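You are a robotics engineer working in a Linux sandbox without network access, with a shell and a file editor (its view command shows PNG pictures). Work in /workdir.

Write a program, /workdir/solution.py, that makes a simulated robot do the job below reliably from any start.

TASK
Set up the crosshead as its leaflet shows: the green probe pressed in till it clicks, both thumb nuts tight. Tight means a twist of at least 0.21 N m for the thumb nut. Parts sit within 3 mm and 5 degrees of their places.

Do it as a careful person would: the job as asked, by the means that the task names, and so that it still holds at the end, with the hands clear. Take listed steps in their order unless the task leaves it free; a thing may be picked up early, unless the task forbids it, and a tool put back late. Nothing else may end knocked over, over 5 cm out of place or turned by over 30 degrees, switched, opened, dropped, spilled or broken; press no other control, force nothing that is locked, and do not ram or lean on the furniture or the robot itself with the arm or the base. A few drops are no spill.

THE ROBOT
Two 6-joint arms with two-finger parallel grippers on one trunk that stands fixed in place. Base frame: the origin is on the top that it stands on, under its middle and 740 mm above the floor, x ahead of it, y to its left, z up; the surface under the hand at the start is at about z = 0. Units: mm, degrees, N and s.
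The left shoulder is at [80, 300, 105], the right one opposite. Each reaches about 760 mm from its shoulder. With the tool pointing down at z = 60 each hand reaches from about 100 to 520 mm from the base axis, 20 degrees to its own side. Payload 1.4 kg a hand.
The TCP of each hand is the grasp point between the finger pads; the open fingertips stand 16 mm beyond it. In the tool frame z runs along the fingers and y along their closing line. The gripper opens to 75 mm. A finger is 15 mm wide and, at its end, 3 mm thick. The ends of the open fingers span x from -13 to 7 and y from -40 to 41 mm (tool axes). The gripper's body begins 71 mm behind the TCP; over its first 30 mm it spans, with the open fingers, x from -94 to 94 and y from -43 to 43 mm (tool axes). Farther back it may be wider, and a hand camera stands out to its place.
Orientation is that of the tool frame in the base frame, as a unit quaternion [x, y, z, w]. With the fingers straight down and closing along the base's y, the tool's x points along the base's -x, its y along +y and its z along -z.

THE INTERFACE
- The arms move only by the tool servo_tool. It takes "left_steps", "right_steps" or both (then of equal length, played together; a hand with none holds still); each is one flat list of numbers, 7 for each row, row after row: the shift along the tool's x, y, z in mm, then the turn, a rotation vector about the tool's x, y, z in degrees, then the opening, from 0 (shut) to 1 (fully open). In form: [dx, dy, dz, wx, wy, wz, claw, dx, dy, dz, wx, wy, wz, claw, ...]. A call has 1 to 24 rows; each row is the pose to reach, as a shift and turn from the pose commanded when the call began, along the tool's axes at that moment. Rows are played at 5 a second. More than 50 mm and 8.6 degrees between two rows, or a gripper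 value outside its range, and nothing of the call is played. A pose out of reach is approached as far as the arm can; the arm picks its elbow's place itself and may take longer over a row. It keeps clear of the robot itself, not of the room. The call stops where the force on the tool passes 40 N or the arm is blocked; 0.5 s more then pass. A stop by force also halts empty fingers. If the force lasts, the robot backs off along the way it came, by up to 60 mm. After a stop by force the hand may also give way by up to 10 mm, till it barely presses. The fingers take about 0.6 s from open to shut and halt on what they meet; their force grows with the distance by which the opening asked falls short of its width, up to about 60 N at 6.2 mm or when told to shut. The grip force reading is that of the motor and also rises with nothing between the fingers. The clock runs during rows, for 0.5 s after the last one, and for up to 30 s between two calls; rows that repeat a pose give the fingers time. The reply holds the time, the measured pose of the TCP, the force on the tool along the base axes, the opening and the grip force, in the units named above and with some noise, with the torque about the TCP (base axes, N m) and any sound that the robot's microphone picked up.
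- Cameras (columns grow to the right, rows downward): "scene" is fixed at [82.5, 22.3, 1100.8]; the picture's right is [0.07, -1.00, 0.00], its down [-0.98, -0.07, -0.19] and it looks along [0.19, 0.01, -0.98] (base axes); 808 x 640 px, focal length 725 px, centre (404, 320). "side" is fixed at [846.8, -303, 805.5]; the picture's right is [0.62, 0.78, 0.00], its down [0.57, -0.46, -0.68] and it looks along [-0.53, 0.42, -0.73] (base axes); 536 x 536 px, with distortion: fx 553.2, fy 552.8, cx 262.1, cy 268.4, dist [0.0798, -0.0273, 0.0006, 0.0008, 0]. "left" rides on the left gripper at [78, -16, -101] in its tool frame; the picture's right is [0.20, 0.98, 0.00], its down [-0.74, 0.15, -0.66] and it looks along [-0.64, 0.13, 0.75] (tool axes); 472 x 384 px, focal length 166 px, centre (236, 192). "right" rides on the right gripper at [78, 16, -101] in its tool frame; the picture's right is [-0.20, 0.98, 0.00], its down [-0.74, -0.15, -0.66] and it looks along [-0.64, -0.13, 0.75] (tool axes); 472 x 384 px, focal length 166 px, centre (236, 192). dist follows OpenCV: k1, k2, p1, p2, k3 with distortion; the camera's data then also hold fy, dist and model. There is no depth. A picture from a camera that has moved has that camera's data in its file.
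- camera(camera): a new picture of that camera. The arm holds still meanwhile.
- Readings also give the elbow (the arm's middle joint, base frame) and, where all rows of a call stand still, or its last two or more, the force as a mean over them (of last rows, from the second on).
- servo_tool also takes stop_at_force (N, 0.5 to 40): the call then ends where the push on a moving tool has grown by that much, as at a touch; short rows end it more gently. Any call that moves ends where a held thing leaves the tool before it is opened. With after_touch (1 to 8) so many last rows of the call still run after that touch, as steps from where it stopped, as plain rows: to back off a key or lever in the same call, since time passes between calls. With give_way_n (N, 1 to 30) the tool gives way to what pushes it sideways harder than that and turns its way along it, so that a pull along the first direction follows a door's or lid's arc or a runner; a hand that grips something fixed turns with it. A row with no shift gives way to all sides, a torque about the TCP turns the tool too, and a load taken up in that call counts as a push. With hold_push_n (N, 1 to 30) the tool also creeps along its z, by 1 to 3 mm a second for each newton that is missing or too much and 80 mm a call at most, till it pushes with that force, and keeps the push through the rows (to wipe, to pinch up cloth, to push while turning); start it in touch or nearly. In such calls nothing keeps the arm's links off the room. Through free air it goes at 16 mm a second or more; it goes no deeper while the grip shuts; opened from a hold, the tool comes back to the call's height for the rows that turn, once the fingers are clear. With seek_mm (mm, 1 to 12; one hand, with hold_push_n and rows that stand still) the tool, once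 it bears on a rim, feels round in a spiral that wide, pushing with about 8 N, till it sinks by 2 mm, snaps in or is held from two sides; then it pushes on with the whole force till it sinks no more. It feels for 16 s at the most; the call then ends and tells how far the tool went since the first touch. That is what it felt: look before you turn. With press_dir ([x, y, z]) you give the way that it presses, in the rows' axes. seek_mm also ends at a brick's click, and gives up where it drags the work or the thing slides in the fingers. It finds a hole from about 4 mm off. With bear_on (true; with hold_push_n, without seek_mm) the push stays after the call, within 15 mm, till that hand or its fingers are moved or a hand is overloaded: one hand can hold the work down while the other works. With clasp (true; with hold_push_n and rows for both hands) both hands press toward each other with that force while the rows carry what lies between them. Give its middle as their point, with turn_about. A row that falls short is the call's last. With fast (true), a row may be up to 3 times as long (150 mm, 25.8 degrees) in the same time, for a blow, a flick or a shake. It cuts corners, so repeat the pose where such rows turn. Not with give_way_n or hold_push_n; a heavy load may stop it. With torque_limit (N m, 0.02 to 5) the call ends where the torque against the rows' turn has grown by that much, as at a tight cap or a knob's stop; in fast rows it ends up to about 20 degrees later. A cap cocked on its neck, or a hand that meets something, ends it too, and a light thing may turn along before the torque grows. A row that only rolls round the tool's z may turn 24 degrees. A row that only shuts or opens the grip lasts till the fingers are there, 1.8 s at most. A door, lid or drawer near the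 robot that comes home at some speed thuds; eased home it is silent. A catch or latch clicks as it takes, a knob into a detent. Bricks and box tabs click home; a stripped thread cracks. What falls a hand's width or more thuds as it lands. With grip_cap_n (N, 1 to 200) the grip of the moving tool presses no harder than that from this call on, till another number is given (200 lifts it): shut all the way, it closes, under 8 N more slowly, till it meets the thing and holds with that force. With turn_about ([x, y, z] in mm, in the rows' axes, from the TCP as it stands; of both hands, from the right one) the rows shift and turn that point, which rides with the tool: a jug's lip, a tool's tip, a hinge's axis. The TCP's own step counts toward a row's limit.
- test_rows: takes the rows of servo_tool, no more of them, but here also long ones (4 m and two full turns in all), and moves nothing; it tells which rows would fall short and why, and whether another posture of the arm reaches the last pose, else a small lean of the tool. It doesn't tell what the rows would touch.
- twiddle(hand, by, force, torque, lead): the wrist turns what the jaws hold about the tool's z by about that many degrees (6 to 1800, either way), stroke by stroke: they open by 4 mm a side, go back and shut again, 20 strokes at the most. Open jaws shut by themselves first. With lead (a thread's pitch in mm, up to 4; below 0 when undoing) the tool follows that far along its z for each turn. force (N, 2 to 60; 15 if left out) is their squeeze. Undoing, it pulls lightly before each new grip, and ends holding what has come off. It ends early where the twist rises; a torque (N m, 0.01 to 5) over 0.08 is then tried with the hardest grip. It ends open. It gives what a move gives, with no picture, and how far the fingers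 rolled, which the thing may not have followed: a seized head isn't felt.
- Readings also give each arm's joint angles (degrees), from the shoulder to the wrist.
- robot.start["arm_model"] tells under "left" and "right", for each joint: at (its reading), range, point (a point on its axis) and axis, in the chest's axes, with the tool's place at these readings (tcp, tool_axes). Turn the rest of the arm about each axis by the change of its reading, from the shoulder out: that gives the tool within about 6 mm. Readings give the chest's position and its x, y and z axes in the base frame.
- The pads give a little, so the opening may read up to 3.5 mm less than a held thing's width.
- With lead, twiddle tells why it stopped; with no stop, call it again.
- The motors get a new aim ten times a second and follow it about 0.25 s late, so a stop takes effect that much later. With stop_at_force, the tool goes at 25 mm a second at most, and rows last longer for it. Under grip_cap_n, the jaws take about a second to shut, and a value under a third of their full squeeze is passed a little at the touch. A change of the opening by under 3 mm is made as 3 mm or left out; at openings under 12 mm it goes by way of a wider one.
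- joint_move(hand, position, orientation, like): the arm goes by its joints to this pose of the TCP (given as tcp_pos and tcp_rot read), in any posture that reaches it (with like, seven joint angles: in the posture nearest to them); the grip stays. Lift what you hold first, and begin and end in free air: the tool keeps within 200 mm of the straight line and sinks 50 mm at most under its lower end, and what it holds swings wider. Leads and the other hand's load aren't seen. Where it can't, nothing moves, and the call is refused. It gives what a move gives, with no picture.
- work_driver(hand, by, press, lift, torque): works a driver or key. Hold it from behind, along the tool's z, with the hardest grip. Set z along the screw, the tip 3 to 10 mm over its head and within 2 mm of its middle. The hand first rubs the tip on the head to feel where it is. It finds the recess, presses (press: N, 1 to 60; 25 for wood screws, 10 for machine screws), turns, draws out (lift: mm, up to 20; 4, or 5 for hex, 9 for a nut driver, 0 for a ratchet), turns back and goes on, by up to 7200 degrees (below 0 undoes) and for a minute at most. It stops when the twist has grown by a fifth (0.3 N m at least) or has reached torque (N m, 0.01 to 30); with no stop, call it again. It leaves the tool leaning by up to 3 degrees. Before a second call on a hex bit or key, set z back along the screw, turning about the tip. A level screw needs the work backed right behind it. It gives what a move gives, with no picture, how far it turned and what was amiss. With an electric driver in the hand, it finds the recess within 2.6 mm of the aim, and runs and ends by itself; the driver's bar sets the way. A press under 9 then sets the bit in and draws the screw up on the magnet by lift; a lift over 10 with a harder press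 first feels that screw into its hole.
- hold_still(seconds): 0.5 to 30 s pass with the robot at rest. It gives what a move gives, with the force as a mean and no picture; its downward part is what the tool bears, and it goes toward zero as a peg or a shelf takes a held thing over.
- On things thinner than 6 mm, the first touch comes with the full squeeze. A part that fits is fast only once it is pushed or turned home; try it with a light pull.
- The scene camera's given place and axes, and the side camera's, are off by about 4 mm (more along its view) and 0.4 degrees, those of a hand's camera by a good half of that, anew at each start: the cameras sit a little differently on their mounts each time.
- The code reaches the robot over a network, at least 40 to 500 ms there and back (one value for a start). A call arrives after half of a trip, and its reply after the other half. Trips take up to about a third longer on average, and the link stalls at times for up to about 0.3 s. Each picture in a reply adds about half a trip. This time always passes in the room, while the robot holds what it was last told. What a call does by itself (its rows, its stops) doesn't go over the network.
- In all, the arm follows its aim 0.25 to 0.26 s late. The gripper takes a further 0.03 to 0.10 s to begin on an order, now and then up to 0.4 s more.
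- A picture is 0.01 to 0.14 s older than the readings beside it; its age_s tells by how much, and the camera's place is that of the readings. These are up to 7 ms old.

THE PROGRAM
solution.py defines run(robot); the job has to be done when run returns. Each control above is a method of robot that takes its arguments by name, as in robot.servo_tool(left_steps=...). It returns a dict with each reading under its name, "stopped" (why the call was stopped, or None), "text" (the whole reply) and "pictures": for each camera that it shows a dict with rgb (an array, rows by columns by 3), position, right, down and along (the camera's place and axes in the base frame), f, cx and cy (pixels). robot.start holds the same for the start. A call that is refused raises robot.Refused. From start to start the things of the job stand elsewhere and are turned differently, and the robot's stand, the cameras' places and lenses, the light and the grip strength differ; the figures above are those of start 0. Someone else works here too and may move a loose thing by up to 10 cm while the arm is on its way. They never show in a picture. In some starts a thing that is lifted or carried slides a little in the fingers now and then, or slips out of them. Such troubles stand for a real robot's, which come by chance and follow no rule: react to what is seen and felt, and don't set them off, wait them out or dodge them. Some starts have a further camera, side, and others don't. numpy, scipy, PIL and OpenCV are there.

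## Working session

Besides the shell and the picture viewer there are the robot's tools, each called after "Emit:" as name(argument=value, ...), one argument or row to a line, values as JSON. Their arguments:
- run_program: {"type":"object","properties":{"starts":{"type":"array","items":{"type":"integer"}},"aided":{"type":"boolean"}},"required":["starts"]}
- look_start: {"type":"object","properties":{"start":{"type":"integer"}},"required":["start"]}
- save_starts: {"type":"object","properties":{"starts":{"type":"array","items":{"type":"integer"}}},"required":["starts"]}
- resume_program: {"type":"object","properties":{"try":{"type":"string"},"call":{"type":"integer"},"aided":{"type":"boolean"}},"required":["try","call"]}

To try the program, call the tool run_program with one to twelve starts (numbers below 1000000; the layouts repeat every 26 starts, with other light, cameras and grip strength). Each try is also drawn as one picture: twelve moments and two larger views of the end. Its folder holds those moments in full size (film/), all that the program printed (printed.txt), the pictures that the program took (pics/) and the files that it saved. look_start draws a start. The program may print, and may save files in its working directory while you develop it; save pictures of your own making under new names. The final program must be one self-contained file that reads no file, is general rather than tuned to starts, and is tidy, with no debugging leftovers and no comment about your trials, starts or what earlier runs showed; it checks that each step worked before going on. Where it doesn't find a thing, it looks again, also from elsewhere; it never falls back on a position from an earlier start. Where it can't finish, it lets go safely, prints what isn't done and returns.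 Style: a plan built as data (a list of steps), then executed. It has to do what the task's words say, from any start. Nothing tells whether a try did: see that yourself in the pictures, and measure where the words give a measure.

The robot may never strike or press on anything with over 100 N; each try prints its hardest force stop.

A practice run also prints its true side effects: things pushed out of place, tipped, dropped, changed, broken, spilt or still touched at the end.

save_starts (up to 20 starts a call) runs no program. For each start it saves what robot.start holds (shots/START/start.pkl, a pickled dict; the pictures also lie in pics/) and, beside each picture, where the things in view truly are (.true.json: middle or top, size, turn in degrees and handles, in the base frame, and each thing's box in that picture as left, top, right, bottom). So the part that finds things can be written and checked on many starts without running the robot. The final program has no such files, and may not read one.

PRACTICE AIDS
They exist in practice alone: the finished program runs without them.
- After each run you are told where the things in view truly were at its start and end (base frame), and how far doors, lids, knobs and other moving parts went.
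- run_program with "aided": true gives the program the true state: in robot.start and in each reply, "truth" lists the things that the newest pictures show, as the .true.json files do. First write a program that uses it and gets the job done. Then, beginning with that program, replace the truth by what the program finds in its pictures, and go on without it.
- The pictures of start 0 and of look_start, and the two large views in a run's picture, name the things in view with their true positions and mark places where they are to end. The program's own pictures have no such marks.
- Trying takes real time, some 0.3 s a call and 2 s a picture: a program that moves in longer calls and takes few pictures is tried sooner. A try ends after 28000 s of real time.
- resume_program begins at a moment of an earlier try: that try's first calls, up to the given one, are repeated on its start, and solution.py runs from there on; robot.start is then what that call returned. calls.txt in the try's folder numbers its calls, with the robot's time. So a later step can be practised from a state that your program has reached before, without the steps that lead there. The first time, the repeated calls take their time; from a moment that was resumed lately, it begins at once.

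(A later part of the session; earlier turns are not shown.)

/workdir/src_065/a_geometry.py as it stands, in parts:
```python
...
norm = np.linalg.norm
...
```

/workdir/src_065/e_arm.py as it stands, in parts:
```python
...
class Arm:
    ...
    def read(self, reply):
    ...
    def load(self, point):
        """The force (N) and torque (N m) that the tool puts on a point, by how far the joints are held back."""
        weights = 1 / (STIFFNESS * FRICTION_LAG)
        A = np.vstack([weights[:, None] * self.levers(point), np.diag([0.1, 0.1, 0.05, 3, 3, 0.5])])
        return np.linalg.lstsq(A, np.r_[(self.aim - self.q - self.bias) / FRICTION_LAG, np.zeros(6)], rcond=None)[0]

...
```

View /workdir/tmp/a.png

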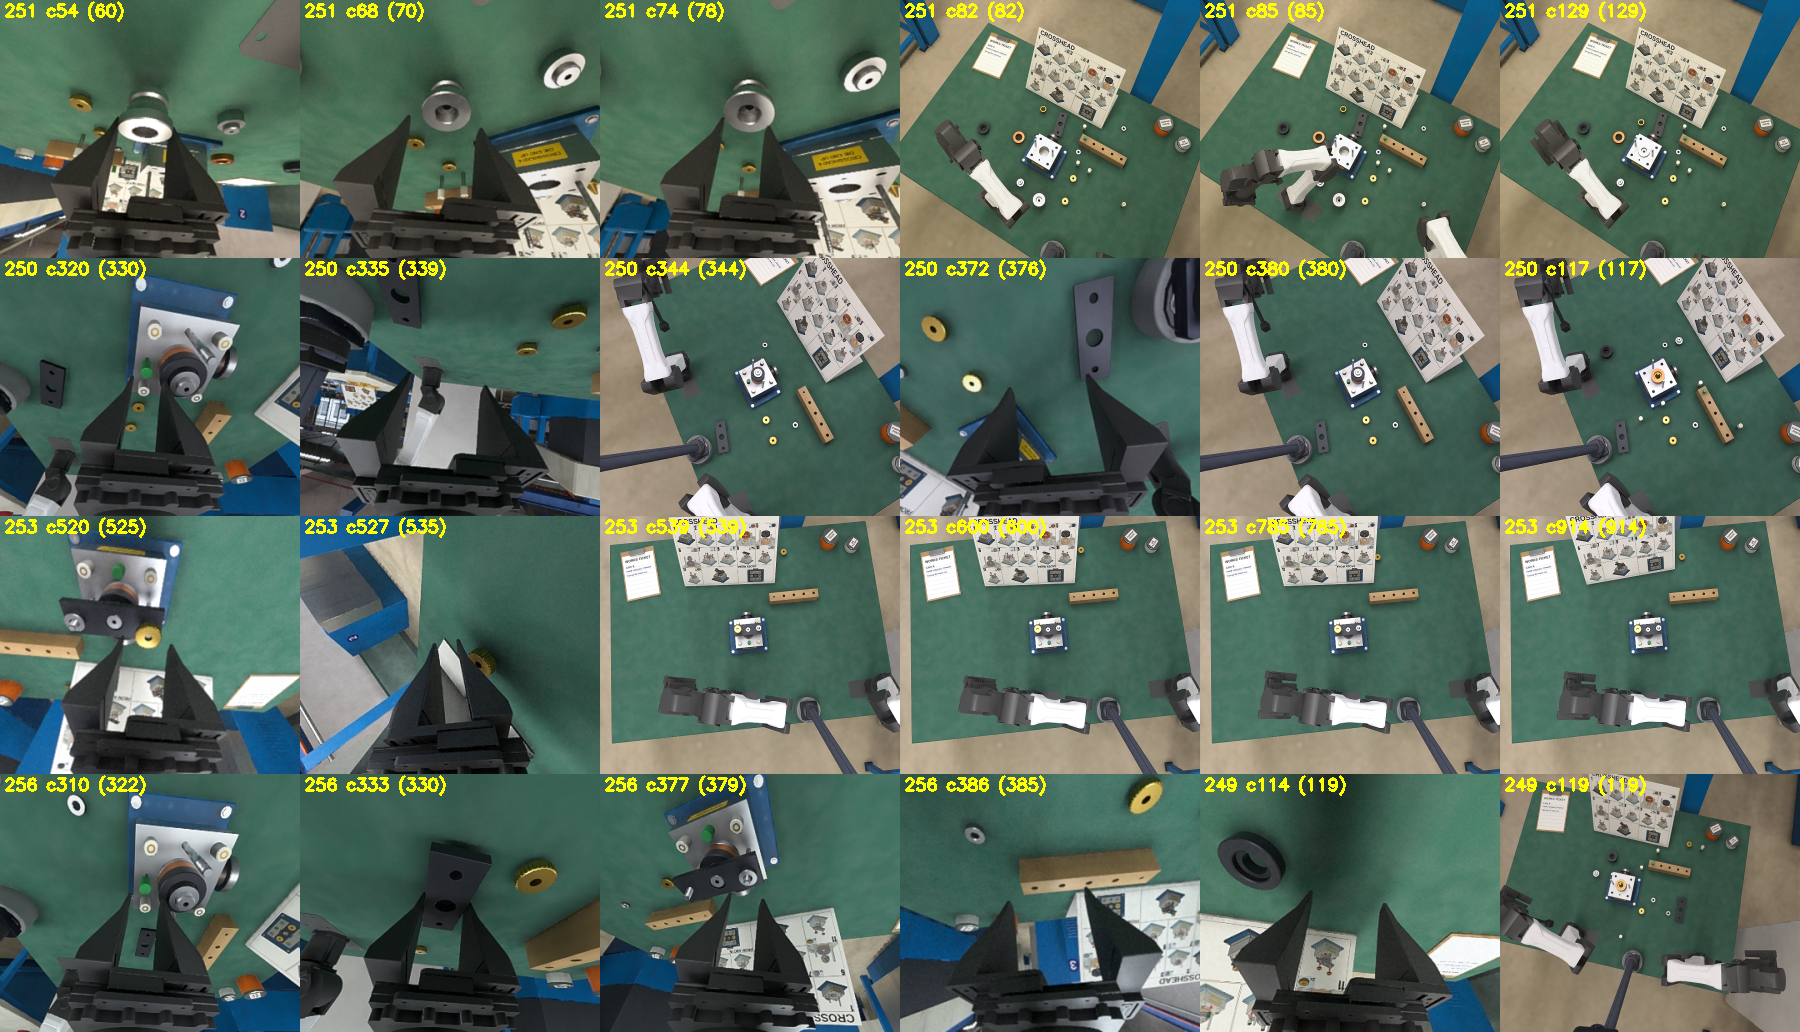

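View /workdir/runs/066_start253/film.png

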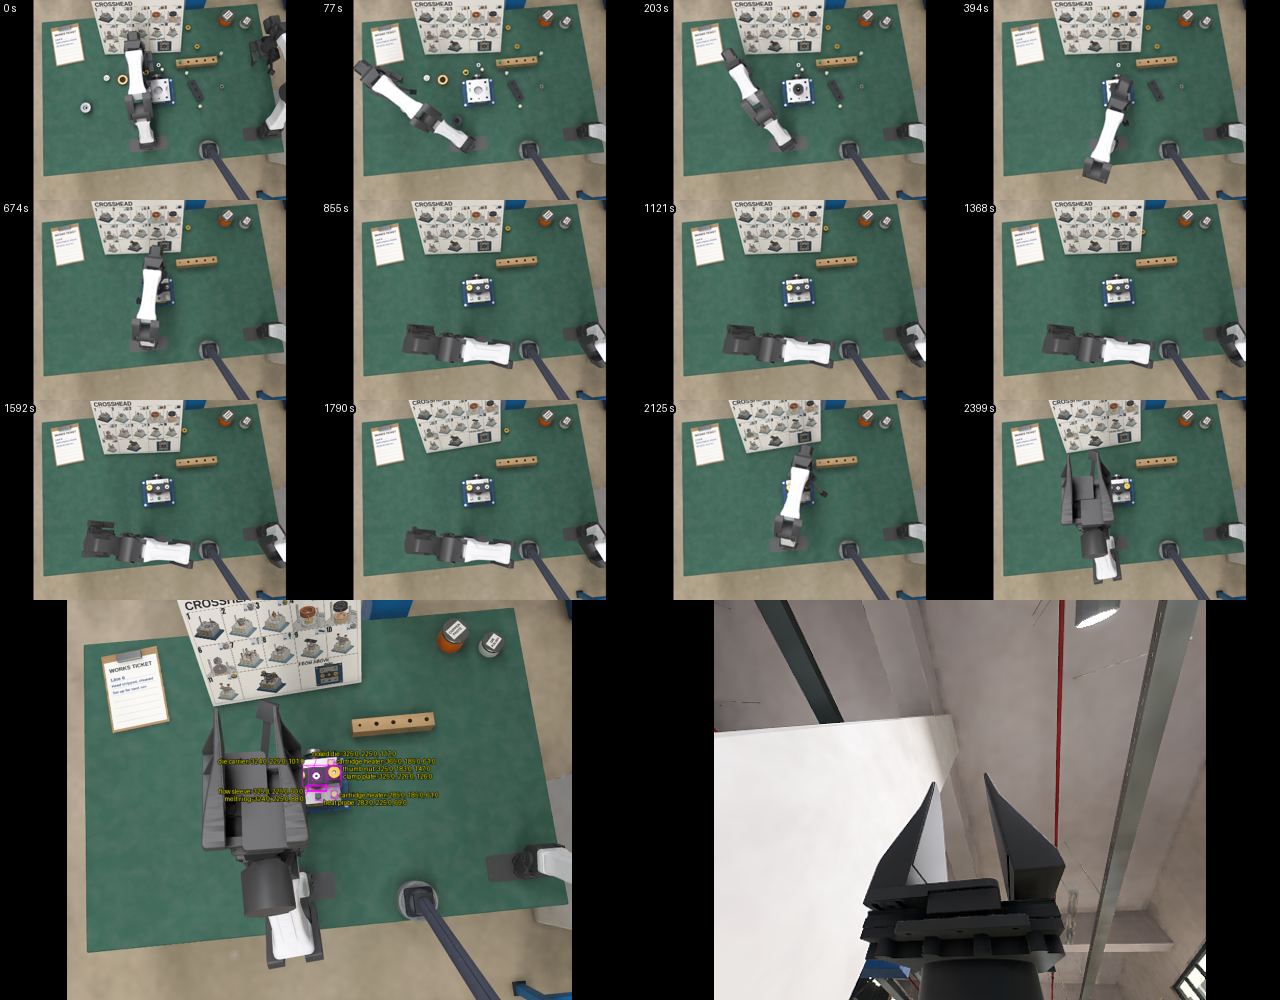

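```bash
cd /workdir && ls runs/066_start253/pics | grep scene | head -40; ls runs/066_start253/pics/*scene*.json | head -1 | xargs cat; ls shots | head -40; ls shots/* | head -20; python - <<'E'
import glob,json
for f in sorted(glob.glob('/workdir/shots/*/pics/*scene*.true.json'))[:1]:
    print(f); print(open(f).read()[:2500])
E
```

```text
000_scene.json
000_scene.png
004_scene.json
004_scene.png
005_scene.json
005_scene.png
588_scene.json
588_scene.png
611_scene.json
611_scene.png
629_scene.json
629_scene.png
652_scene.json
652_scene.png
670_scene.json
670_scene.png
700_scene.json
700_scene.png
718_scene.json
718_scene.png
747_scene.json
747_scene.png
774_scene.json
774_scene.png
799_scene.json
799_scene.png
816_scene.json
816_scene.png
844_scene.json
844_scene.png
871_scene.json
871_scene.png
892_scene.json
892_scene.png
908_scene.json
908_scene.png
934_scene.json
934_scene.png
956_scene.json
956_scene.png
{"position": [93.9, 245.1, 1173.4], "right": [-0.1002, -0.995, 0.0], "down": [-0.9822, 0.0989, -0.1594], "along": [0.1586, -0.016, -0.9872], "f": 700.5, "cx": 404.0, "cy": 320.0, "age_s": 0.076}0
1
10
100
101
102
103
11
12
13
14
15
16
17
18
19
2
20
21
22
23
24
25
26
27
28
29
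3
30
31
32
33
34
35
36
37
38
39
4
40
shots/0:
pics
start.pkl

shots/1:
pics
start.pkl

shots/10:
pics
start.pkl

shots/100:
pics
start.pkl

shots/101:
pics
start.pkl

/workdir/shots/0/pics/000_scene.true.json
{"time_s": 0.0, "things": [{"name": "flow sleeve", "centre": [339.0, 306.0, 20.0], "size": [54.0, 54.0, 40.0], "yaw": -126.0, "tilt": 0, "foot_top_z": [0.0, 40.0], "box": [215, 258, 252, 294]}, {"name": "brass guider", "centre": [468.0, 252.0, 22.0], "size": [30.0, 30.0, 43.0], "yaw": -176.0, "tilt": 0, "foot_top_z": [0.0, 43.0], "box": [269, 192, 289, 212]}, {"name": "melt ring", "centre": [242.0, 438.0, 8.0], "size": [54.0, 54.0, 16.0], "yaw": 2.0, "tilt": 0, "foot_top_z": [0.0, 16.0]}, {"name": "die carrier", "centre": [524.0, 328.0, 11.0], "size": [54.0, 54.0, 22.0], "yaw": 9.0, "tilt": 0, "foot_top_z": [0.0, 22.0]}, {"name": "nosed die", "centre": [230.0, 236.0, 13.0], "size": [32.0, 32.0, 26.0], "yaw": -85.0, "tilt": 0, "foot_top_z": [0.0, 26.0], "box": [263, 341, 285, 363]}, {"name": "clamp plate", "centre": [245.0, -90.0, 5.0], "size": [116.0, 42.0, 10.0], "yaw": -106.0, "tilt": 0, "foot_top_z": [0.0, 10.0], "box": [447, 331, 528, 383]}, {"name": "thrust collar", "centre": [448.0, 147.0, 5.0], "size": [22.0, 22.0, 9.0], "yaw": 154.0, "tilt": 0, "foot_top_z": [0.0, 9.0], "box": [337, 213, 352, 228]}, {"name": "thrust collar", "centre": [282.0, -207.0, 5.0], "size": [22.0, 22.0, 9.0], "yaw": 37.0, "tilt": 0, "foot_top_z": [0.0, 9.0], "box": [557, 331, 573, 346]}, {"name": "cartridge heater", "centre": [552.0, 87.0, 29.0], "size": [16.0, 16.0, 58.0], "yaw": -161.0, "tilt": 0, "foot_top_z": [0.0, 58.0], "box": [381, 144, 391, 166]}, {"name": "cartridge heater", "centre": [210.0, 9.0, 29.0], "size": [16.0, 16.0, 58.0], "yaw": -168.0, "tilt": 0, "foot_top_z": [0.0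, 58.0], "box": [416, 366, 427, 379]}, {"name": "cartridge heater", "centre": [421.0, 26.0, 29.0], "size": [16.0, 16.0, 58.0], "yaw": 98.0, "tilt": 0, "foot_top_z": [0.0, 58.0], "box": [414, 227, 425, 246]}, {"name": "cartridge heater", "centre": [430.0, -316.0, 29.0], "size": [16.0, 16.0, 58.0], "yaw": 170.0, "tilt": 0, "foot_top_z": [0.0, 58.0], "box": [633, 236, 652, 255]}, {"name": "thumb nut", "centre": [325.0, -144.0, 7.0], "size": [30.0, 30.0, 14.0], "yaw": 171.0, "tilt": 0, "foot_top_z": [0.0, 14.0], "box": [515, 298, 535, 318]}, {"name": "thumb nut", "centre": [146.0, 137.0, 7.0], "size": [30.0, 30.0, 14.0], "yaw": -137.0, "tilt": 0, "foot_top_z": [0.0, 14.0], "box": [324, 401, 344, 422]}, {"name": "heat probe", "centre": [470.0, -5.0, 45.0], "size": [14.0, 14.0, 46.0], "yaw": -90.0, "tilt": 0, "foot_top_z": [22.0, 68.0], "box": [438, 196, 447, 209]}, {"name": "die polish tin", "centre"
```

```bash
cd /workdir && python - <<'E'
import cv2,glob,numpy as np
T=[]
for r in sorted(glob.glob('runs/065_start*')+glob.glob('runs/066_start*')):
    fs=sorted(glob.glob(r+'/film/*'))
    a=cv2.imread(fs[0],0); b=cv2.imread(fs[-1],0)
    im=np.dstack([a,a,b])[:,60:580]
    im=cv2.resize(im,(390,300),interpolation=cv2.INTER_AREA); cv2.putText(im,r[-3:],(4,18),0,.6,(0,255,255),2); T.append(im)
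for k in (0,1):
    S=T[k*12:k*12+12]
    cv2.imwrite('tmp/ov%d.png'%k,np.vstack([np.hstack(S[i:i+4]) for i in range(0,12,4)]))
E
```

```text
(no output)
```

View /workdir/tmp/ov0.png

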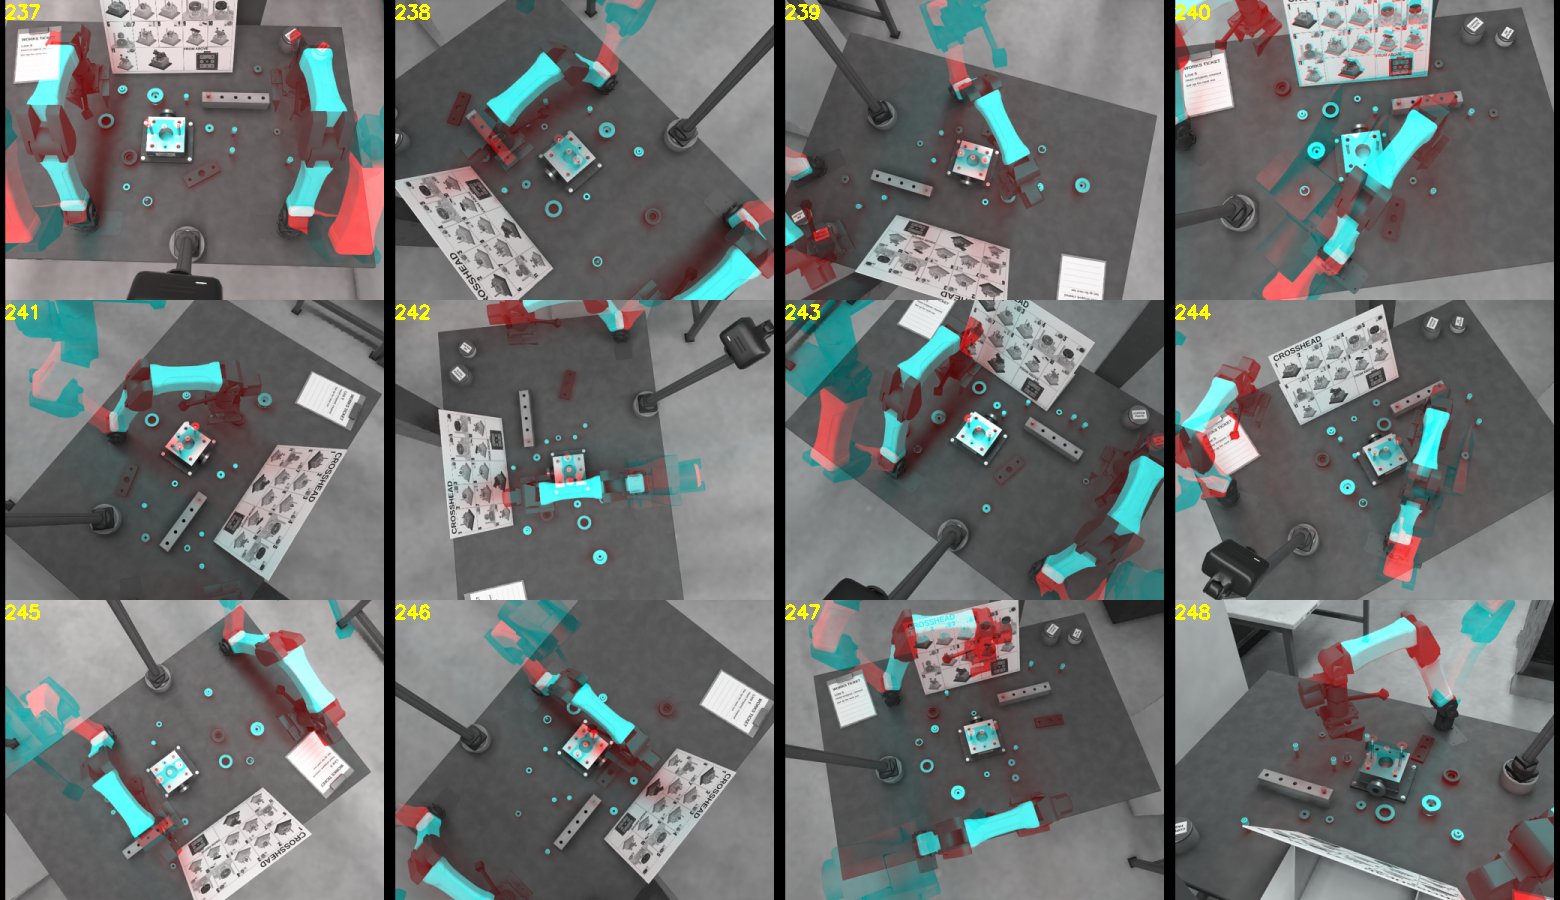

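View /workdir/tmp/ov1.png

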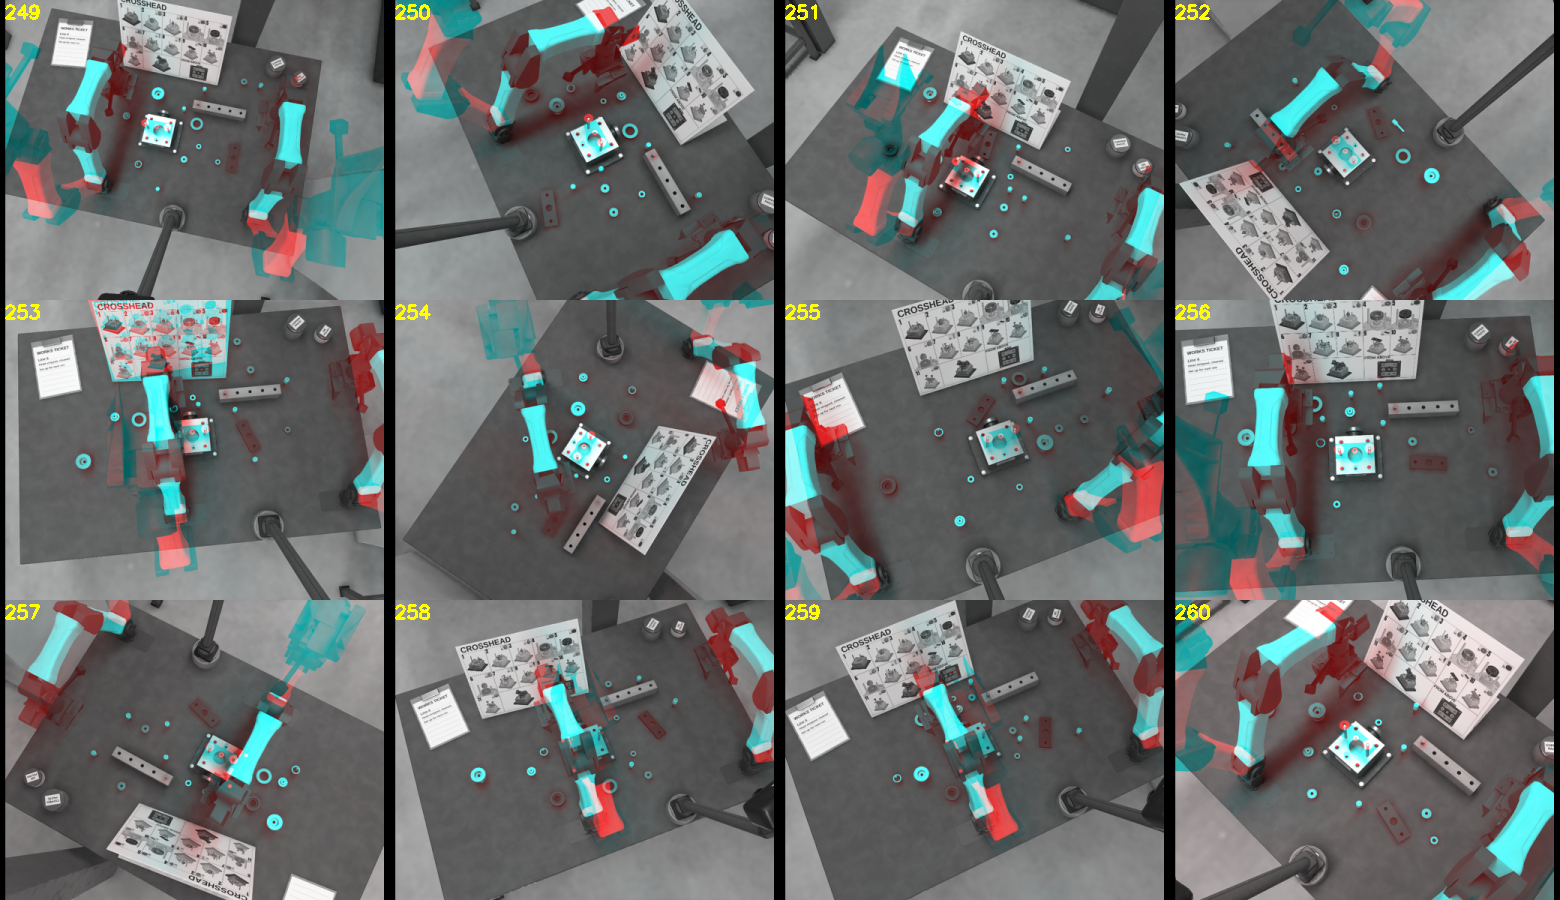

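```bash
cd /workdir && python - <<'E'
import cv2,glob,json,os,numpy as np
T=[]
for r in ['runs/066_start253','runs/065_start240']:
    fs=sorted(glob.glob(r+'/pics/*scene.png'),key=lambda f:int(os.path.basename(f).split('_')[0]))
    print(r,[os.path.basename(f)[:3] for f in fs])
    cam=json.load(open(r+'/pics/000_scene.json'))
    print(cam)
    for f in (fs[2],fs[-1]):
        im=cv2.imread(f)[0:260,140:560]
        T.append(cv2.resize(im,None,fx=2,fy=2,interpolation=cv2.INTER_CUBIC))
cv2.imwrite('tmp/lf.png',np.vstack([np.hstack(T[:2]),np.hstack(T[2:])]))
d=json.load(open('shots/0/pics/000_scene.true.json'))
print([ (t['name'],t.get('centre'),t.get('size')) for t in d['things'][15:]])
E
```

```text
runs/066_start253 ['000', '004', '005', '588', '611', '629', '652', '670', '700', '718', '747', '774', '799', '816', '844', '871', '892', '908', '934', '956', '973']
{'position': [93.9, 245.1, 1173.4], 'right': [-0.1002, -0.995, 0.0], 'down': [-0.9822, 0.0989, -0.1594], 'along': [0.1586, -0.016, -0.9872], 'f': 700.5, 'cx': 404.0, 'cy': 320.0, 'age_s': 0.076}
runs/065_start240 ['000', '004', '005', '158', '607', '625', '642', '668', '692', '721', '745', '773', '792', '819', '844', '865', '886']
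{'position': [95.8, -385.5, 1120.3], 'right': [0.6114, -0.7913, 0.0], 'down': [-0.7522, -0.5812, -0.3106], 'along': [0.2457, 0.1899, -0.9506], 'f': 810.4, 'cx': 404.0, 'cy': 320.0, 'age_s': 0.075}
[('die polish tin', [680.0, -405.0, 18.0], [59.0, 59.0, 35.0])]
```

View /workdir/tmp/lf.png

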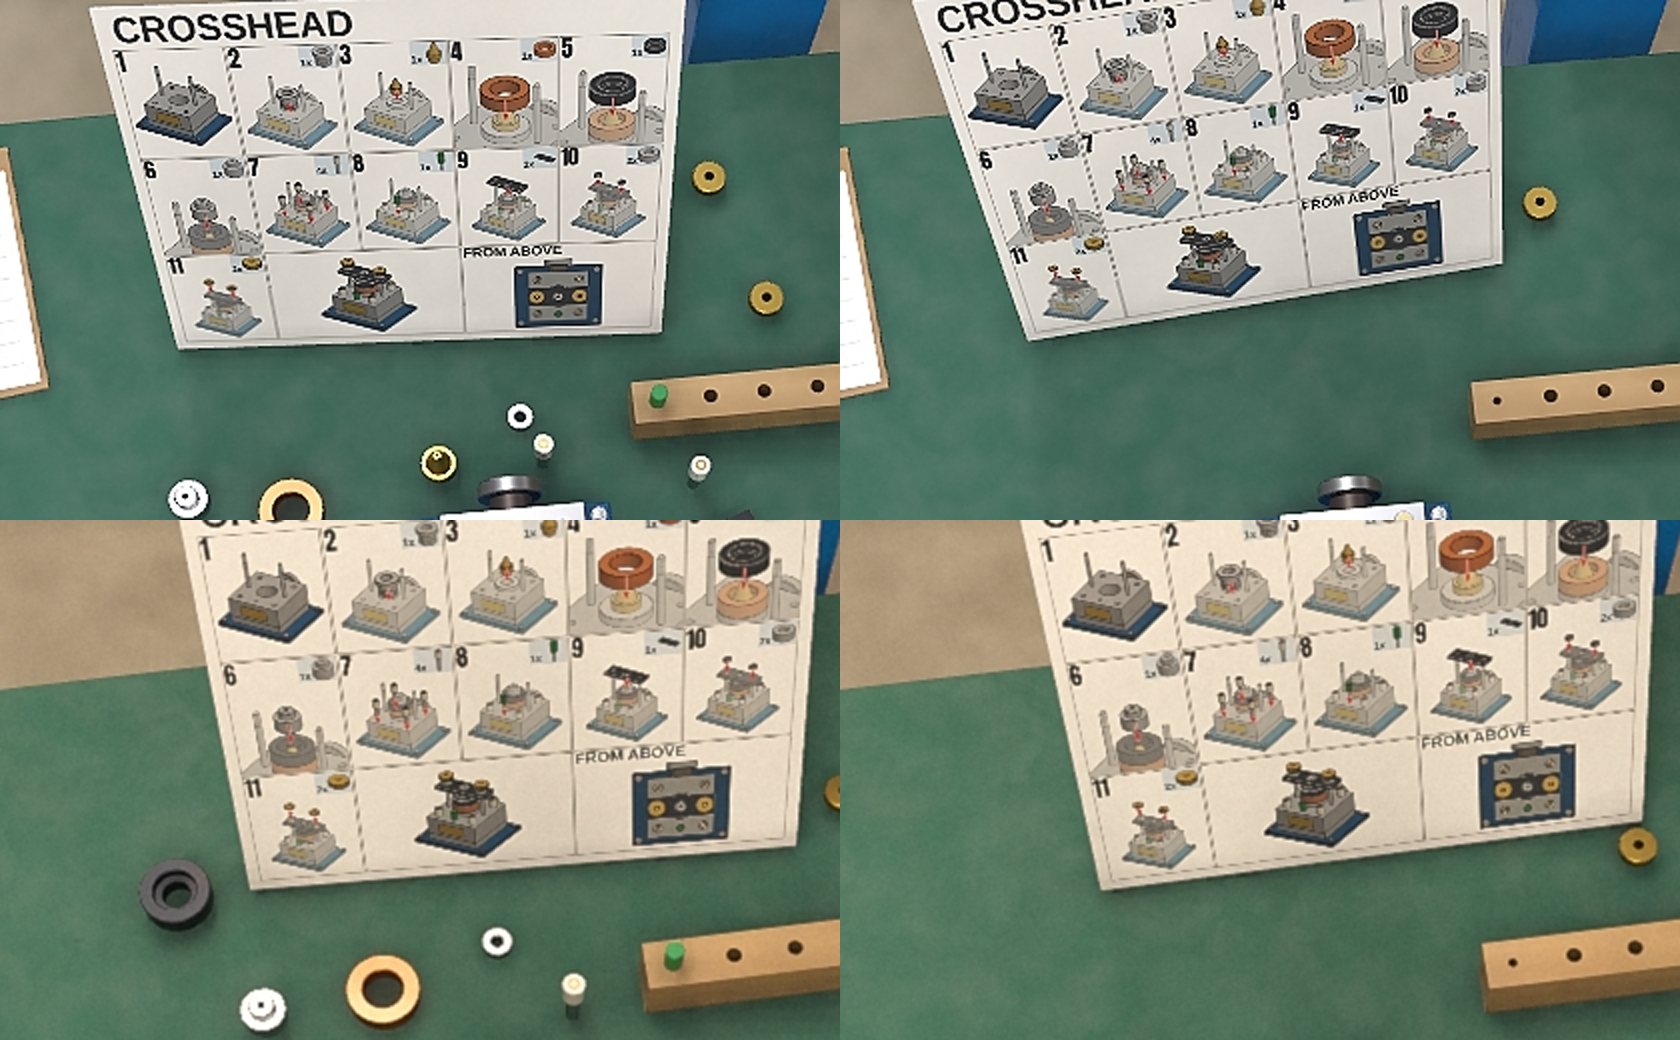

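```bash
cd /workdir && python - <<'E'
import json,numpy as np
def W(cam,u,v):
    u=u/2+140; v=v/2
    d=np.array(cam['along'])+np.array(cam['right'])*(u-cam['cx'])/cam['f']+np.array(cam['down'])*(v-cam['cy'])/cam['f']
    p=np.array(cam['position']); return (p-d*p[2]/d[2])[:2]
for r,a,b in [('runs/066_start253',[(180,348),(661,332)],[(1029-840,340),(1502-840,263)]),('runs/065_start240',[(250,889-520),(796,845-520)],[(1101-840,889-520),(1642-840,820-520)])]:
    cam=json.load(open(r+'/pics/000_scene.json'))
    A=np.array([W(cam,*p) for p in a]); B=np.array([W(cam,*p) for p in b])
    ang=lambda P:np.degrees(np.arctan2(*(P[1]-P[0])[::-1]))
    print(r,'corners moved',np.linalg.norm(B-A,axis=1).round(),'middle',np.linalg.norm(B.mean(0)-A.mean(0)).round(),'turn',(ang(B)-ang(A)).round(1), A.round(),B.round())
E
tail -12 runs/066_start253/calls.txt; python - <<'E'
import cv2,glob,numpy as np
r='/workdir/runs/066_start253'
fs=sorted(glob.glob(r+'/film/*'))
print(fs[-1])
E
ls runs/066_start253/pics | tail -8
```

```text
runs/066_start253 corners moved [11. 64.] middle 36.0 turn 7.8 [[571. 504.]
 [544.  82.]] [[578. 496.]
 [607.  74.]]
runs/065_start240 corners moved [ 8. 23.] middle 13.0 turn 3.0 [[ 428.  142.]
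 [ 716. -169.]] [[ 433.  135.]
 [ 737. -160.]]
1277 2382.7 s servo_tool
1278 2383.7 s servo_tool
1279 2384.7 s servo_tool
1280 2385.6 s servo_tool
1281 2386.6 s servo_tool
1282 2387.6 s servo_tool
1283 2388.8 s servo_tool
1284 2389.8 s servo_tool
1285 2391.1 s servo_tool
1286 2392.5 s servo_tool
1287 2397.9 s servo_tool
1288 2398.8 s servo_tool
/workdir/runs/066_start253/film/11_2399s.png
981_right.json
981_right.png
983_right.json
983_right.png
989_right.json
989_right.png
995_right.json
995_right.png
```

```bash
cd /workdir && ls src dev | head -150; wc -l src/*; grep -n "^def \|^class \|    def " solution.py | cut -c1-140; cat build.sh 2>/dev/null; ls *.py *.sh *.md 2>/dev/null
```

```text
dev:
__pycache__
build.py
cal2.py
cal3.py
cal4.py
calstudy.py
e1.py
e10.py
e11.py
e12.py
e13.py
e2.py
e3.py
e4.py
e5.py
e6.py
e7.py
e8.py
e9.py
ed.py
fake.py
fit2.py
fit3.py
fitparts.py
hooks.py
lg.sh
lib.py
lint.py
p.sh
sheet.py
t1.py
t10.py
t11.py
t12.py
t13.py
t14.py
t15.py
t16.py
t17.py
t18.py
t19.py
t2.py
t20.py
t21.py
t22.py
t23.py
t24.py
t25.py
t26.py
t27.py
t28.py
t29.py
t3.py
t30.py
t31.py
t32.py
t33.py
t34.py
t35.py
t36.py
t37.py
t38.py
t39.py
t4.py
t40.py
t41.py
t42.py
t43.py
t44.py
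t45.py
t46.py
t5.py
t50.py
t6.py
t60.py
t61.py
t62.py
t63.py
t64.py
t65.py
t66.py
t7.py
t70.py
t71.py
t8.py
t9.py
t90.py
t91.py
t92.py
t93.py
t93b.py
t94.py
t94b.py
tr.sh
tw.py
x0.py
x1.py
x2.py
zoom.py

src:
a_geometry.py
b_shapes.py
c_sight.py
d_kinematics.py
e_arm.py
f_survey.py
g_planning.py
h_work.py
i_job.py
z_plan.py
   125 src/a_geometry.py
   189 src/b_shapes.py
   164 src/c_sight.py
   129 src/d_kinematics.py
   296 src/e_arm.py
   203 src/f_survey.py
   199 src/g_planning.py
   176 src/h_work.py
   734 src/i_job.py
    46 src/z_plan.py
  2261 total
22:def unit(v):
26:def about(axis, degrees):
38:def pose(R=np.eye(3), p=(0, 0, 0)):
44:def inverse(T):
48:def carry(T, points):
52:def twist(d):
57:def untwist(T):
62:def shifted(T, shift):
66:def raised(T, height):
70:def turned(T, rotation, point):
75:def between(A, B, share):
79:def aligning(a, b):
85:def lying(T):
89:def upside_down(T):
93:def on_its_side(T):
97:def level(T):
102:def wrap(degrees):
106:def to_segment(points, a, b):
111:def bearing(v):
115:def flat(x, y, yaw=0.0, z=0.0):
119:def spokes(count):
124:def lattice(xs, ys, zs):
132:class Shape:
148:    def __post_init__(self):
170:    def distance(self, points):
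184:    def edges(self, eye):
204:def corner(a, b):
208:def turned_shape(steps, bores=(), rims=(), flanks=(), under=(), spacing=2.0):
270:class Thing:
278:    def place(self):
282:    def bottom(self):
286:    def top(self):
290:    def centre(self):
295:def shape_of(kind, T):
299:def resting(kind, tilt):
305:def distance(points, things):
309:def clearance(spheres, things):
322:def sample(image, uv, mode=cv2.INTER_LINEAR):
331:def camera_pose(picture):
336:class View:
339:    def __init__(self, picture, T, hiders=()):
352:    def pixels(self, points):
356:    def project(self, points):
359:    def inside(self, uv, border=3):
362:    def on_level(self, uv, z):
367:    def hidden(self, points, solids, margin):
384:class Fit:
394:class Outline:
397:    def __init__(self, view, shape, T, others=()):
404:    def at(self, T):
413:    def strength(self, step):
418:    def scores(self, poses, blur):
426:    def measure(self, T, reach):
440:def fit_shape(view, shape, T, spread, pivot=None, start=None, others=(), reaches=(3, 2, 1.5, 1.5)):
464:def shifts(T, span, step, yaws=(0,), plane=np.eye(4)):
471:def search_shape(view, shape, T, spread, guesses, blur=1.2, tries=3, **options):
494:class Chain:
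497:    def __init__(self, start, side):
504:    def links(self, q):
515:    def forward(self, q):
518:    def backward(self, T):
538:    def slack(self, q):
543:    def self_gap(self, q):
563:class Jaws:
568:    def __init__(self, opening):
572:    def profile(z):
575:    def distance(self, points):
582:    def spheres(self, camera_side):
596:class Fingertips(Jaws):
599:    def distance(self, points):
602:    def edges(self, eye):
611:def tool_turn(tilt, heading):
625:class Trouble(Exception):
630:class Sighting:
639:class Arm:
642:    def __init__(self, robot, side, both):
654:    def read(self, reply):
665:    def listen(self, reply):
669:    def pose(self):
673:    def foot(self):
678:    def give(self):
683:    def doubt(self):
687:    def joints(self, q):
691:    def forward(self, q):
694:    def posture(self, T):
697:    def spheres(self, q, opening, load=None):
709:    def body(self, q):
715:    def rows(self, aims):
719:    def reaches(self, T):
728:    def reachable(self, postures):
733:    def paced(self, aims, pace):
741:    def play(self, aims, **options):
760:    def anchor(self):
772:    def follow(self, postures, free=True, **options):
783:    def sweep(self, waypoints):
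803:    def line(self, T, step=10.0, rest=0, **options):
811:    def withdraw(self, height):
823:    def settle(self, T, point=(0, 0, TIP), tolerance=0.8):
835:    def levers(self, point):
841:    def bear(self, point, down=0.0, torque=0.0, rows=3):
847:    def load(self, point):
853:    def set_opening(self, opening, **options):
857:    def look(self):
870:    def find_mount(self, view):
880:    def calibrate(self, view, landmark, fit):
896:        def errors(x):
918:def ramp(x, low, high):
922:def colour_maps(view, covered=()):
950:def circles(z, *radii):
954:def border(z, a, b):
959:class Look:
993:def fallen_look(kind, tilt):
1021:def likeness(view, maps, look, places, yaw):
1034:def spot(view, maps, look, count=8):
1058:def near_table(view, maps, points, look):
1064:def blank(view, maps, thing):
1073:def spot_parts(view, maps, looks, hiders):
1085:def rest_seen(view, part, tilt, hiders):
1100:def shows_bare(view, maps, part, hiders):
1110:def overlap(a, b):
1127:def grasp(kind, place, tilt, heading):
1135:def at_rest(kind, T):
1143:def grips(things, fine, seating):
1164:def is_round(thing):
1169:def stances(thing, step, banks=(0,)):
1178:def holding(stance, grip):
1185:def lift_height(thing):
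1190:def rate(arm, poses, opening, rise, things):
1211:class Site:
1214:    def __init__(self, arm, stands, holds, opening, rise, things):
1220:    def stance(self, grip):
1231:def hooks(R, pull, depth):
1242:def rake_stroke(arm, thing, pull, depth, things):
1267:def cruise_postures(arm, ends):
1279:def headroom(arm, q, things):
1286:def route(arm, goal, things):
1295:    def room(i, j, doubt):
1327:class Seat:
1337:    def frame(self, block):
1342:class Hold:
1353:class Insertion:
1356:    def __init__(self, job, seat, hold):
1362:    def frame(self):
1366:    def foot(self):
1369:    def aim(self, x, y, height):
1372:    def look(self, learn=False):
1378:    def touch(self, spot, reach):
1401:    def run(self):
1426:class Wrench:
1429:    def __init__(self, arm, place, tilt, first, last):
1434:    def heading(self):
1438:    def twist(self):
1441:    def swing(self, heading, pace):
1445:    def swing_open(self, heading):
1451:    def regrip(self, force):
1461:    def turn(self, degrees, pace):
1467:    def tighten(self, drag):
1483:    def leave(self):
1497:class Job:
1500:    def __init__(self, robot):
1510:    def known(self, *kinds):
1513:    def loose(self, kind):
1518:    def sure_of(self, kind):
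1521:    def others(self, *things):
1524:    def solids(self, *things):
1528:    def doubted(self, thing):
1535:    def unfold(self):
1545:    def move(self, arm, goal, opening=None):
1556:    def travel(self, arm, T, opening=None):
1559:    def clear_way(self, worker=None, posture=PARKED):
1567:    def picture(self, camera):
1570:    def colours(self, view):
1577:    def overview(self, picture, align=False):
1586:    def overviews(self):
1597:    def close_views(self):
1612:    def find_fixtures(self):
1631:    def is_new(self, part):
1636:    def has_strayed(self, part):
1640:    def candidates(self, view, maps, kinds):
1653:    def gather(self, views, seen, found, kept):
1669:    def find_parts(self, needed=None):
1684:    def locate(self, arm, view, thing, span):
1698:    def viewpoints(self, arm, point, distances):
1706:    def calibrate(self, side):
1730:    def see_block(self, arm, learn=True):
1739:    def sight(self, arm, thing, landmark, span):
1763:    def examine(self, part):
1781:    def in_sight(self, arm, q, thing):
1790:    def close_in(self, arm, thing, aim, opening, rise):
1809:    def check_grip(self, arm, view, floor=None):
1825:    def inspect(self, arm, seat, expected):
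1836:    def confirm(self, arm, seat, expected):
1855:    def best_hold(self, things, seat, fine):
1877:    def choose(self, things, seat=None):
1881:    def free_places(self, thing):
1893:    def take(self, hold):
1911:    def let_go(self, arm, kind, rise):
1916:    def set_down(self, arm, seat=None):
1960:    def blocker(self, thing):
1971:    def ways_out(self, thing):
1987:    def best_stroke(self, thing):
2005:    def rake(self, thing):
2017:    def reach_for(self, seat):
2037:    def stays_behind(self, arm):
2044:    def fit(self, seat):
2059:    def check(self, seat):
2069:    def pushing(self, seat):
2087:    def press(self, seat):
2111:    def strokes(self, seat):
2127:    def straddle(self, seat):
2138:    def run_down(self, seat):
2150:    def tighten(self, seat):
2161:    def free_hands(self, seat=None):
2175:    def perform(self, step):
2193:    def withdraw(self):
2204:class Step:
2210:def fitting(*seats):
2238:def run(robot):
final_036.py
final_065.py
solution.py
```

```bash
cd /workdir && for r in 065_start237 065_start248 066_start249 066_start260; do stat -c '%y %n' runs/$r/calls.txt runs/$r/solution.py runs/$r/pics/000_scene.png; done; ls -dlt --time-style=full-iso runs/064* runs/063* | head
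```

```text
1970-01-01 00:00:00.000000000 +0000 runs/065_start237/calls.txt
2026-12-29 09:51:17.323957428 +0000 runs/065_start237/solution.py
1970-01-01 00:00:00.000000000 +0000 runs/065_start237/pics/000_scene.png
1970-01-01 00:00:00.000000000 +0000 runs/065_start248/calls.txt
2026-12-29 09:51:29.210948225 +0000 runs/065_start248/solution.py
1970-01-01 00:00:00.000000000 +0000 runs/065_start248/pics/000_scene.png
1970-01-01 00:00:00.000000000 +0000 runs/066_start249/calls.txt
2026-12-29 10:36:13.331023257 +0000 runs/066_start249/solution.py
1970-01-01 00:00:00.000000000 +0000 runs/066_start249/pics/000_scene.png
1970-01-01 00:00:00.000000000 +0000 runs/066_start260/calls.txt
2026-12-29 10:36:15.520828791 +0000 runs/066_start260/solution.py
1970-01-01 00:00:00.000000000 +0000 runs/066_start260/pics/000_scene.png
drwxr-xr-x 4 agent agent 4096 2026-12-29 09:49:58.973666345 +0000 runs/064_start225
drwxr-xr-x 4 agent agent 4096 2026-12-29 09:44:06.445682512 +0000 runs/063_start225
```

```bash
cd /workdir; cat dev/build.py; cat dev/hooks.py | head -120
```

```text
"""build.py [final | extra.py]"""
import glob,sys,re
src='\n\n\n'.join(open(f).read().strip('\n') for f in sorted(glob.glob('/workdir/src/*.py')))+'\n'
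a=sys.argv[1] if len(sys.argv)>1 else ''
if a=='final': src=re.sub(r'(?m)^ *dbg(_fit)?\(.*\n','',src)
else: src="import os; os.environ['OMP_NUM_THREADS']=os.environ['OPENBLAS_NUM_THREADS']='1'\n"+src+'\n\n'+open('/workdir/dev/hooks.py').read()+(open(a).read() if a else '')
open('/workdir/solution.py','w').write(src); compile(src,'s','exec'); print(len(src.splitlines()),'lines')
import time as _t, pickle as _pk, traceback as _tb
np.set_printoptions(precision=2,suppress=True,linewidth=220)
_LOG=open('log.txt','w',buffering=1); _N=[0,0,0.]; _T0=_t.time(); _FITS=[]
def _f(a):
    if isinstance(a,(float,np.floating)): return '%.2f'%a
    if isinstance(a,list): return '['+' '.join(_f(x) for x in a)+']'
    return str(a)
def dbg(*a): _LOG.write('%d t%.0f '%(_N[0],_N[2])+' '.join(_f(x) for x in a)+'\n')
def dbg_fit(tag,view,shape,fit,others):
    _N[1]+=1; dbg('#%d'%_N[1],tag,'agree %.2f n %d'%(fit.agreement,fit.count))
    c=view.project(carry(fit.T,shape.middle+(UP*0 if shape is not BLOCK else UP*0))); d=norm(view.T[:3,3]-carry(fit.T,shape.middle)); half=float(np.clip(1.3*shape.reach*view.focal[0]/d,28,130)); k=160/half
    M=np.array([[k,0,k*(half-c[0])],[0,k,k*(half-c[1])]],float)
    im=cv2.warpAffine((255*(np.clip(view.rgb,0,255)/255)**.8).astype(np.uint8)[:,:,::-1].copy(),M,(320,320),flags=cv2.INTER_CUBIC)
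    o=Outline(view,shape,fit.T,others)
    if len(o.points):
        for p in o.at(fit.T)[0]@M[:,:2].T+M[:,2]: cv2.circle(im,tuple(np.round(p*4).astype(int)),4,(0,0,255),-1,cv2.LINE_AA,2)
    cv2.putText(im,'%s %.2f'%(tag,fit.agreement),(3,314),0,.5,(0,255,255),1); cv2.imwrite('f%03d.jpg'%_N[1],im,[cv2.IMWRITE_JPEG_QUALITY,92])
    _FITS.append(dict(truth=_TR.get('now'),given=view.given,i=_N[1],call=_N[0],tag=tag,cam=view.T.copy(),T=fit.T.copy(),tool=view.hiders[0][1] if view.hiders else None,width=2*view.hiders[0][0].half if view.hiders else None,agree=fit.agreement))
_TR={}
_KEYS={'stopped','text','pictures','truth'}
class _Robot:
    def __init__(s,r): s._r=r; s.start=r.start; s.Refused=r.Refused
    def __getattr__(s,n):
        f=getattr(s._r,n)
        def g(**k):
            r=f(**k); _N[0]+=1; _N[2]=r.get('clock',_N[2])
            if r.get('stopped'): dbg('STOPPED',r['stopped'])
            for key in r:
                if key not in _KEYS and key not in s.start and not any(w in key for w in ('mean force','joints allow','taken','stopped in','stops so far')) and n!='test_rows': dbg('KEY',n,key,str(r[key])[:200])
            if 'truth' in r and r.get('pictures'):
                _TR['now']=r['truth']
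                for t in r['truth']:
                    old=[o for o in _TR.setdefault(t['name'],[]) if norm(np.subtract(o[:3],t['centre']))<2.5 and abs(o[3]-t['tilt'])<3]
                    if not old:
                        _TR[t['name']].append([*t['centre'],t['tilt']])
                        if _N[0]>3: dbg('TRUTH',t['name'],np.array(t['centre']),t['tilt'])
            return r
        return g
import sys as _sys, types as _ty
def _named(robot): return dict(SHAPES,BLOCK=BLOCK,RACK=RACK,POST=POST,LEAFLET=LEAFLET,ARM_BASE=ARM_BASE,robot=robot)
def _mod(): m=_ty.ModuleType(__name__); m.__dict__.update(globals()); _sys.modules[__name__]=m
def _dump(job,name):
    _mod(); ids={id(v):k for k,v in _named(job.robot).items()}
    ids.update({id(a.reply):'reply' for a in job.arms})
    if job.table: ids[id(job.table)]='table'; ids[id(job.first_view)]='table'
    class P(_pk.Pickler):
        def persistent_id(s,o): return ids.get(id(o))
    P(open('state_%s.pkl'%name,'wb')).dump((job,_N[0])); dbg('STATE',name,'call',_N[0])
def _load(robot,path):
    _mod(); d=_named(robot); d['reply']=robot.start; d['table']=None
    class U(_pk.Unpickler):
        def persistent_load(s,k): return d[k]
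    job,_N[0]=U(open(path,'rb')).load(); return job
_perform=Job.perform
def _perf(job,step):
    _dump(job,[i for i,x in enumerate(PLAN) if x is step][0]); return _perform(job,step)
Job.perform=_perf
_run=run
def run(robot):
    try: globals().get('devrun',_run)(_Robot(robot))
    except Exception: dbg(_tb.format_exc()); print(_tb.format_exc()[-400:])
    finally: _pk.dump(_FITS,open('fits.pkl','wb')); dbg('END real %.0f'%(_t.time()-_T0))
_vinit=View.__init__
def _vi(s,p,*a): _vinit(s,p,*a); s.given=np.array(p['position'])
View.__init__=_vi
_cal=Arm.calibrate
def _c(arm,*a): _cal(arm,*a); arm.sightings[-1].lag=arm.aim-arm.q; arm.sightings[-1].held=arm.held and arm.held.kind
Arm.calibrate=_c
```

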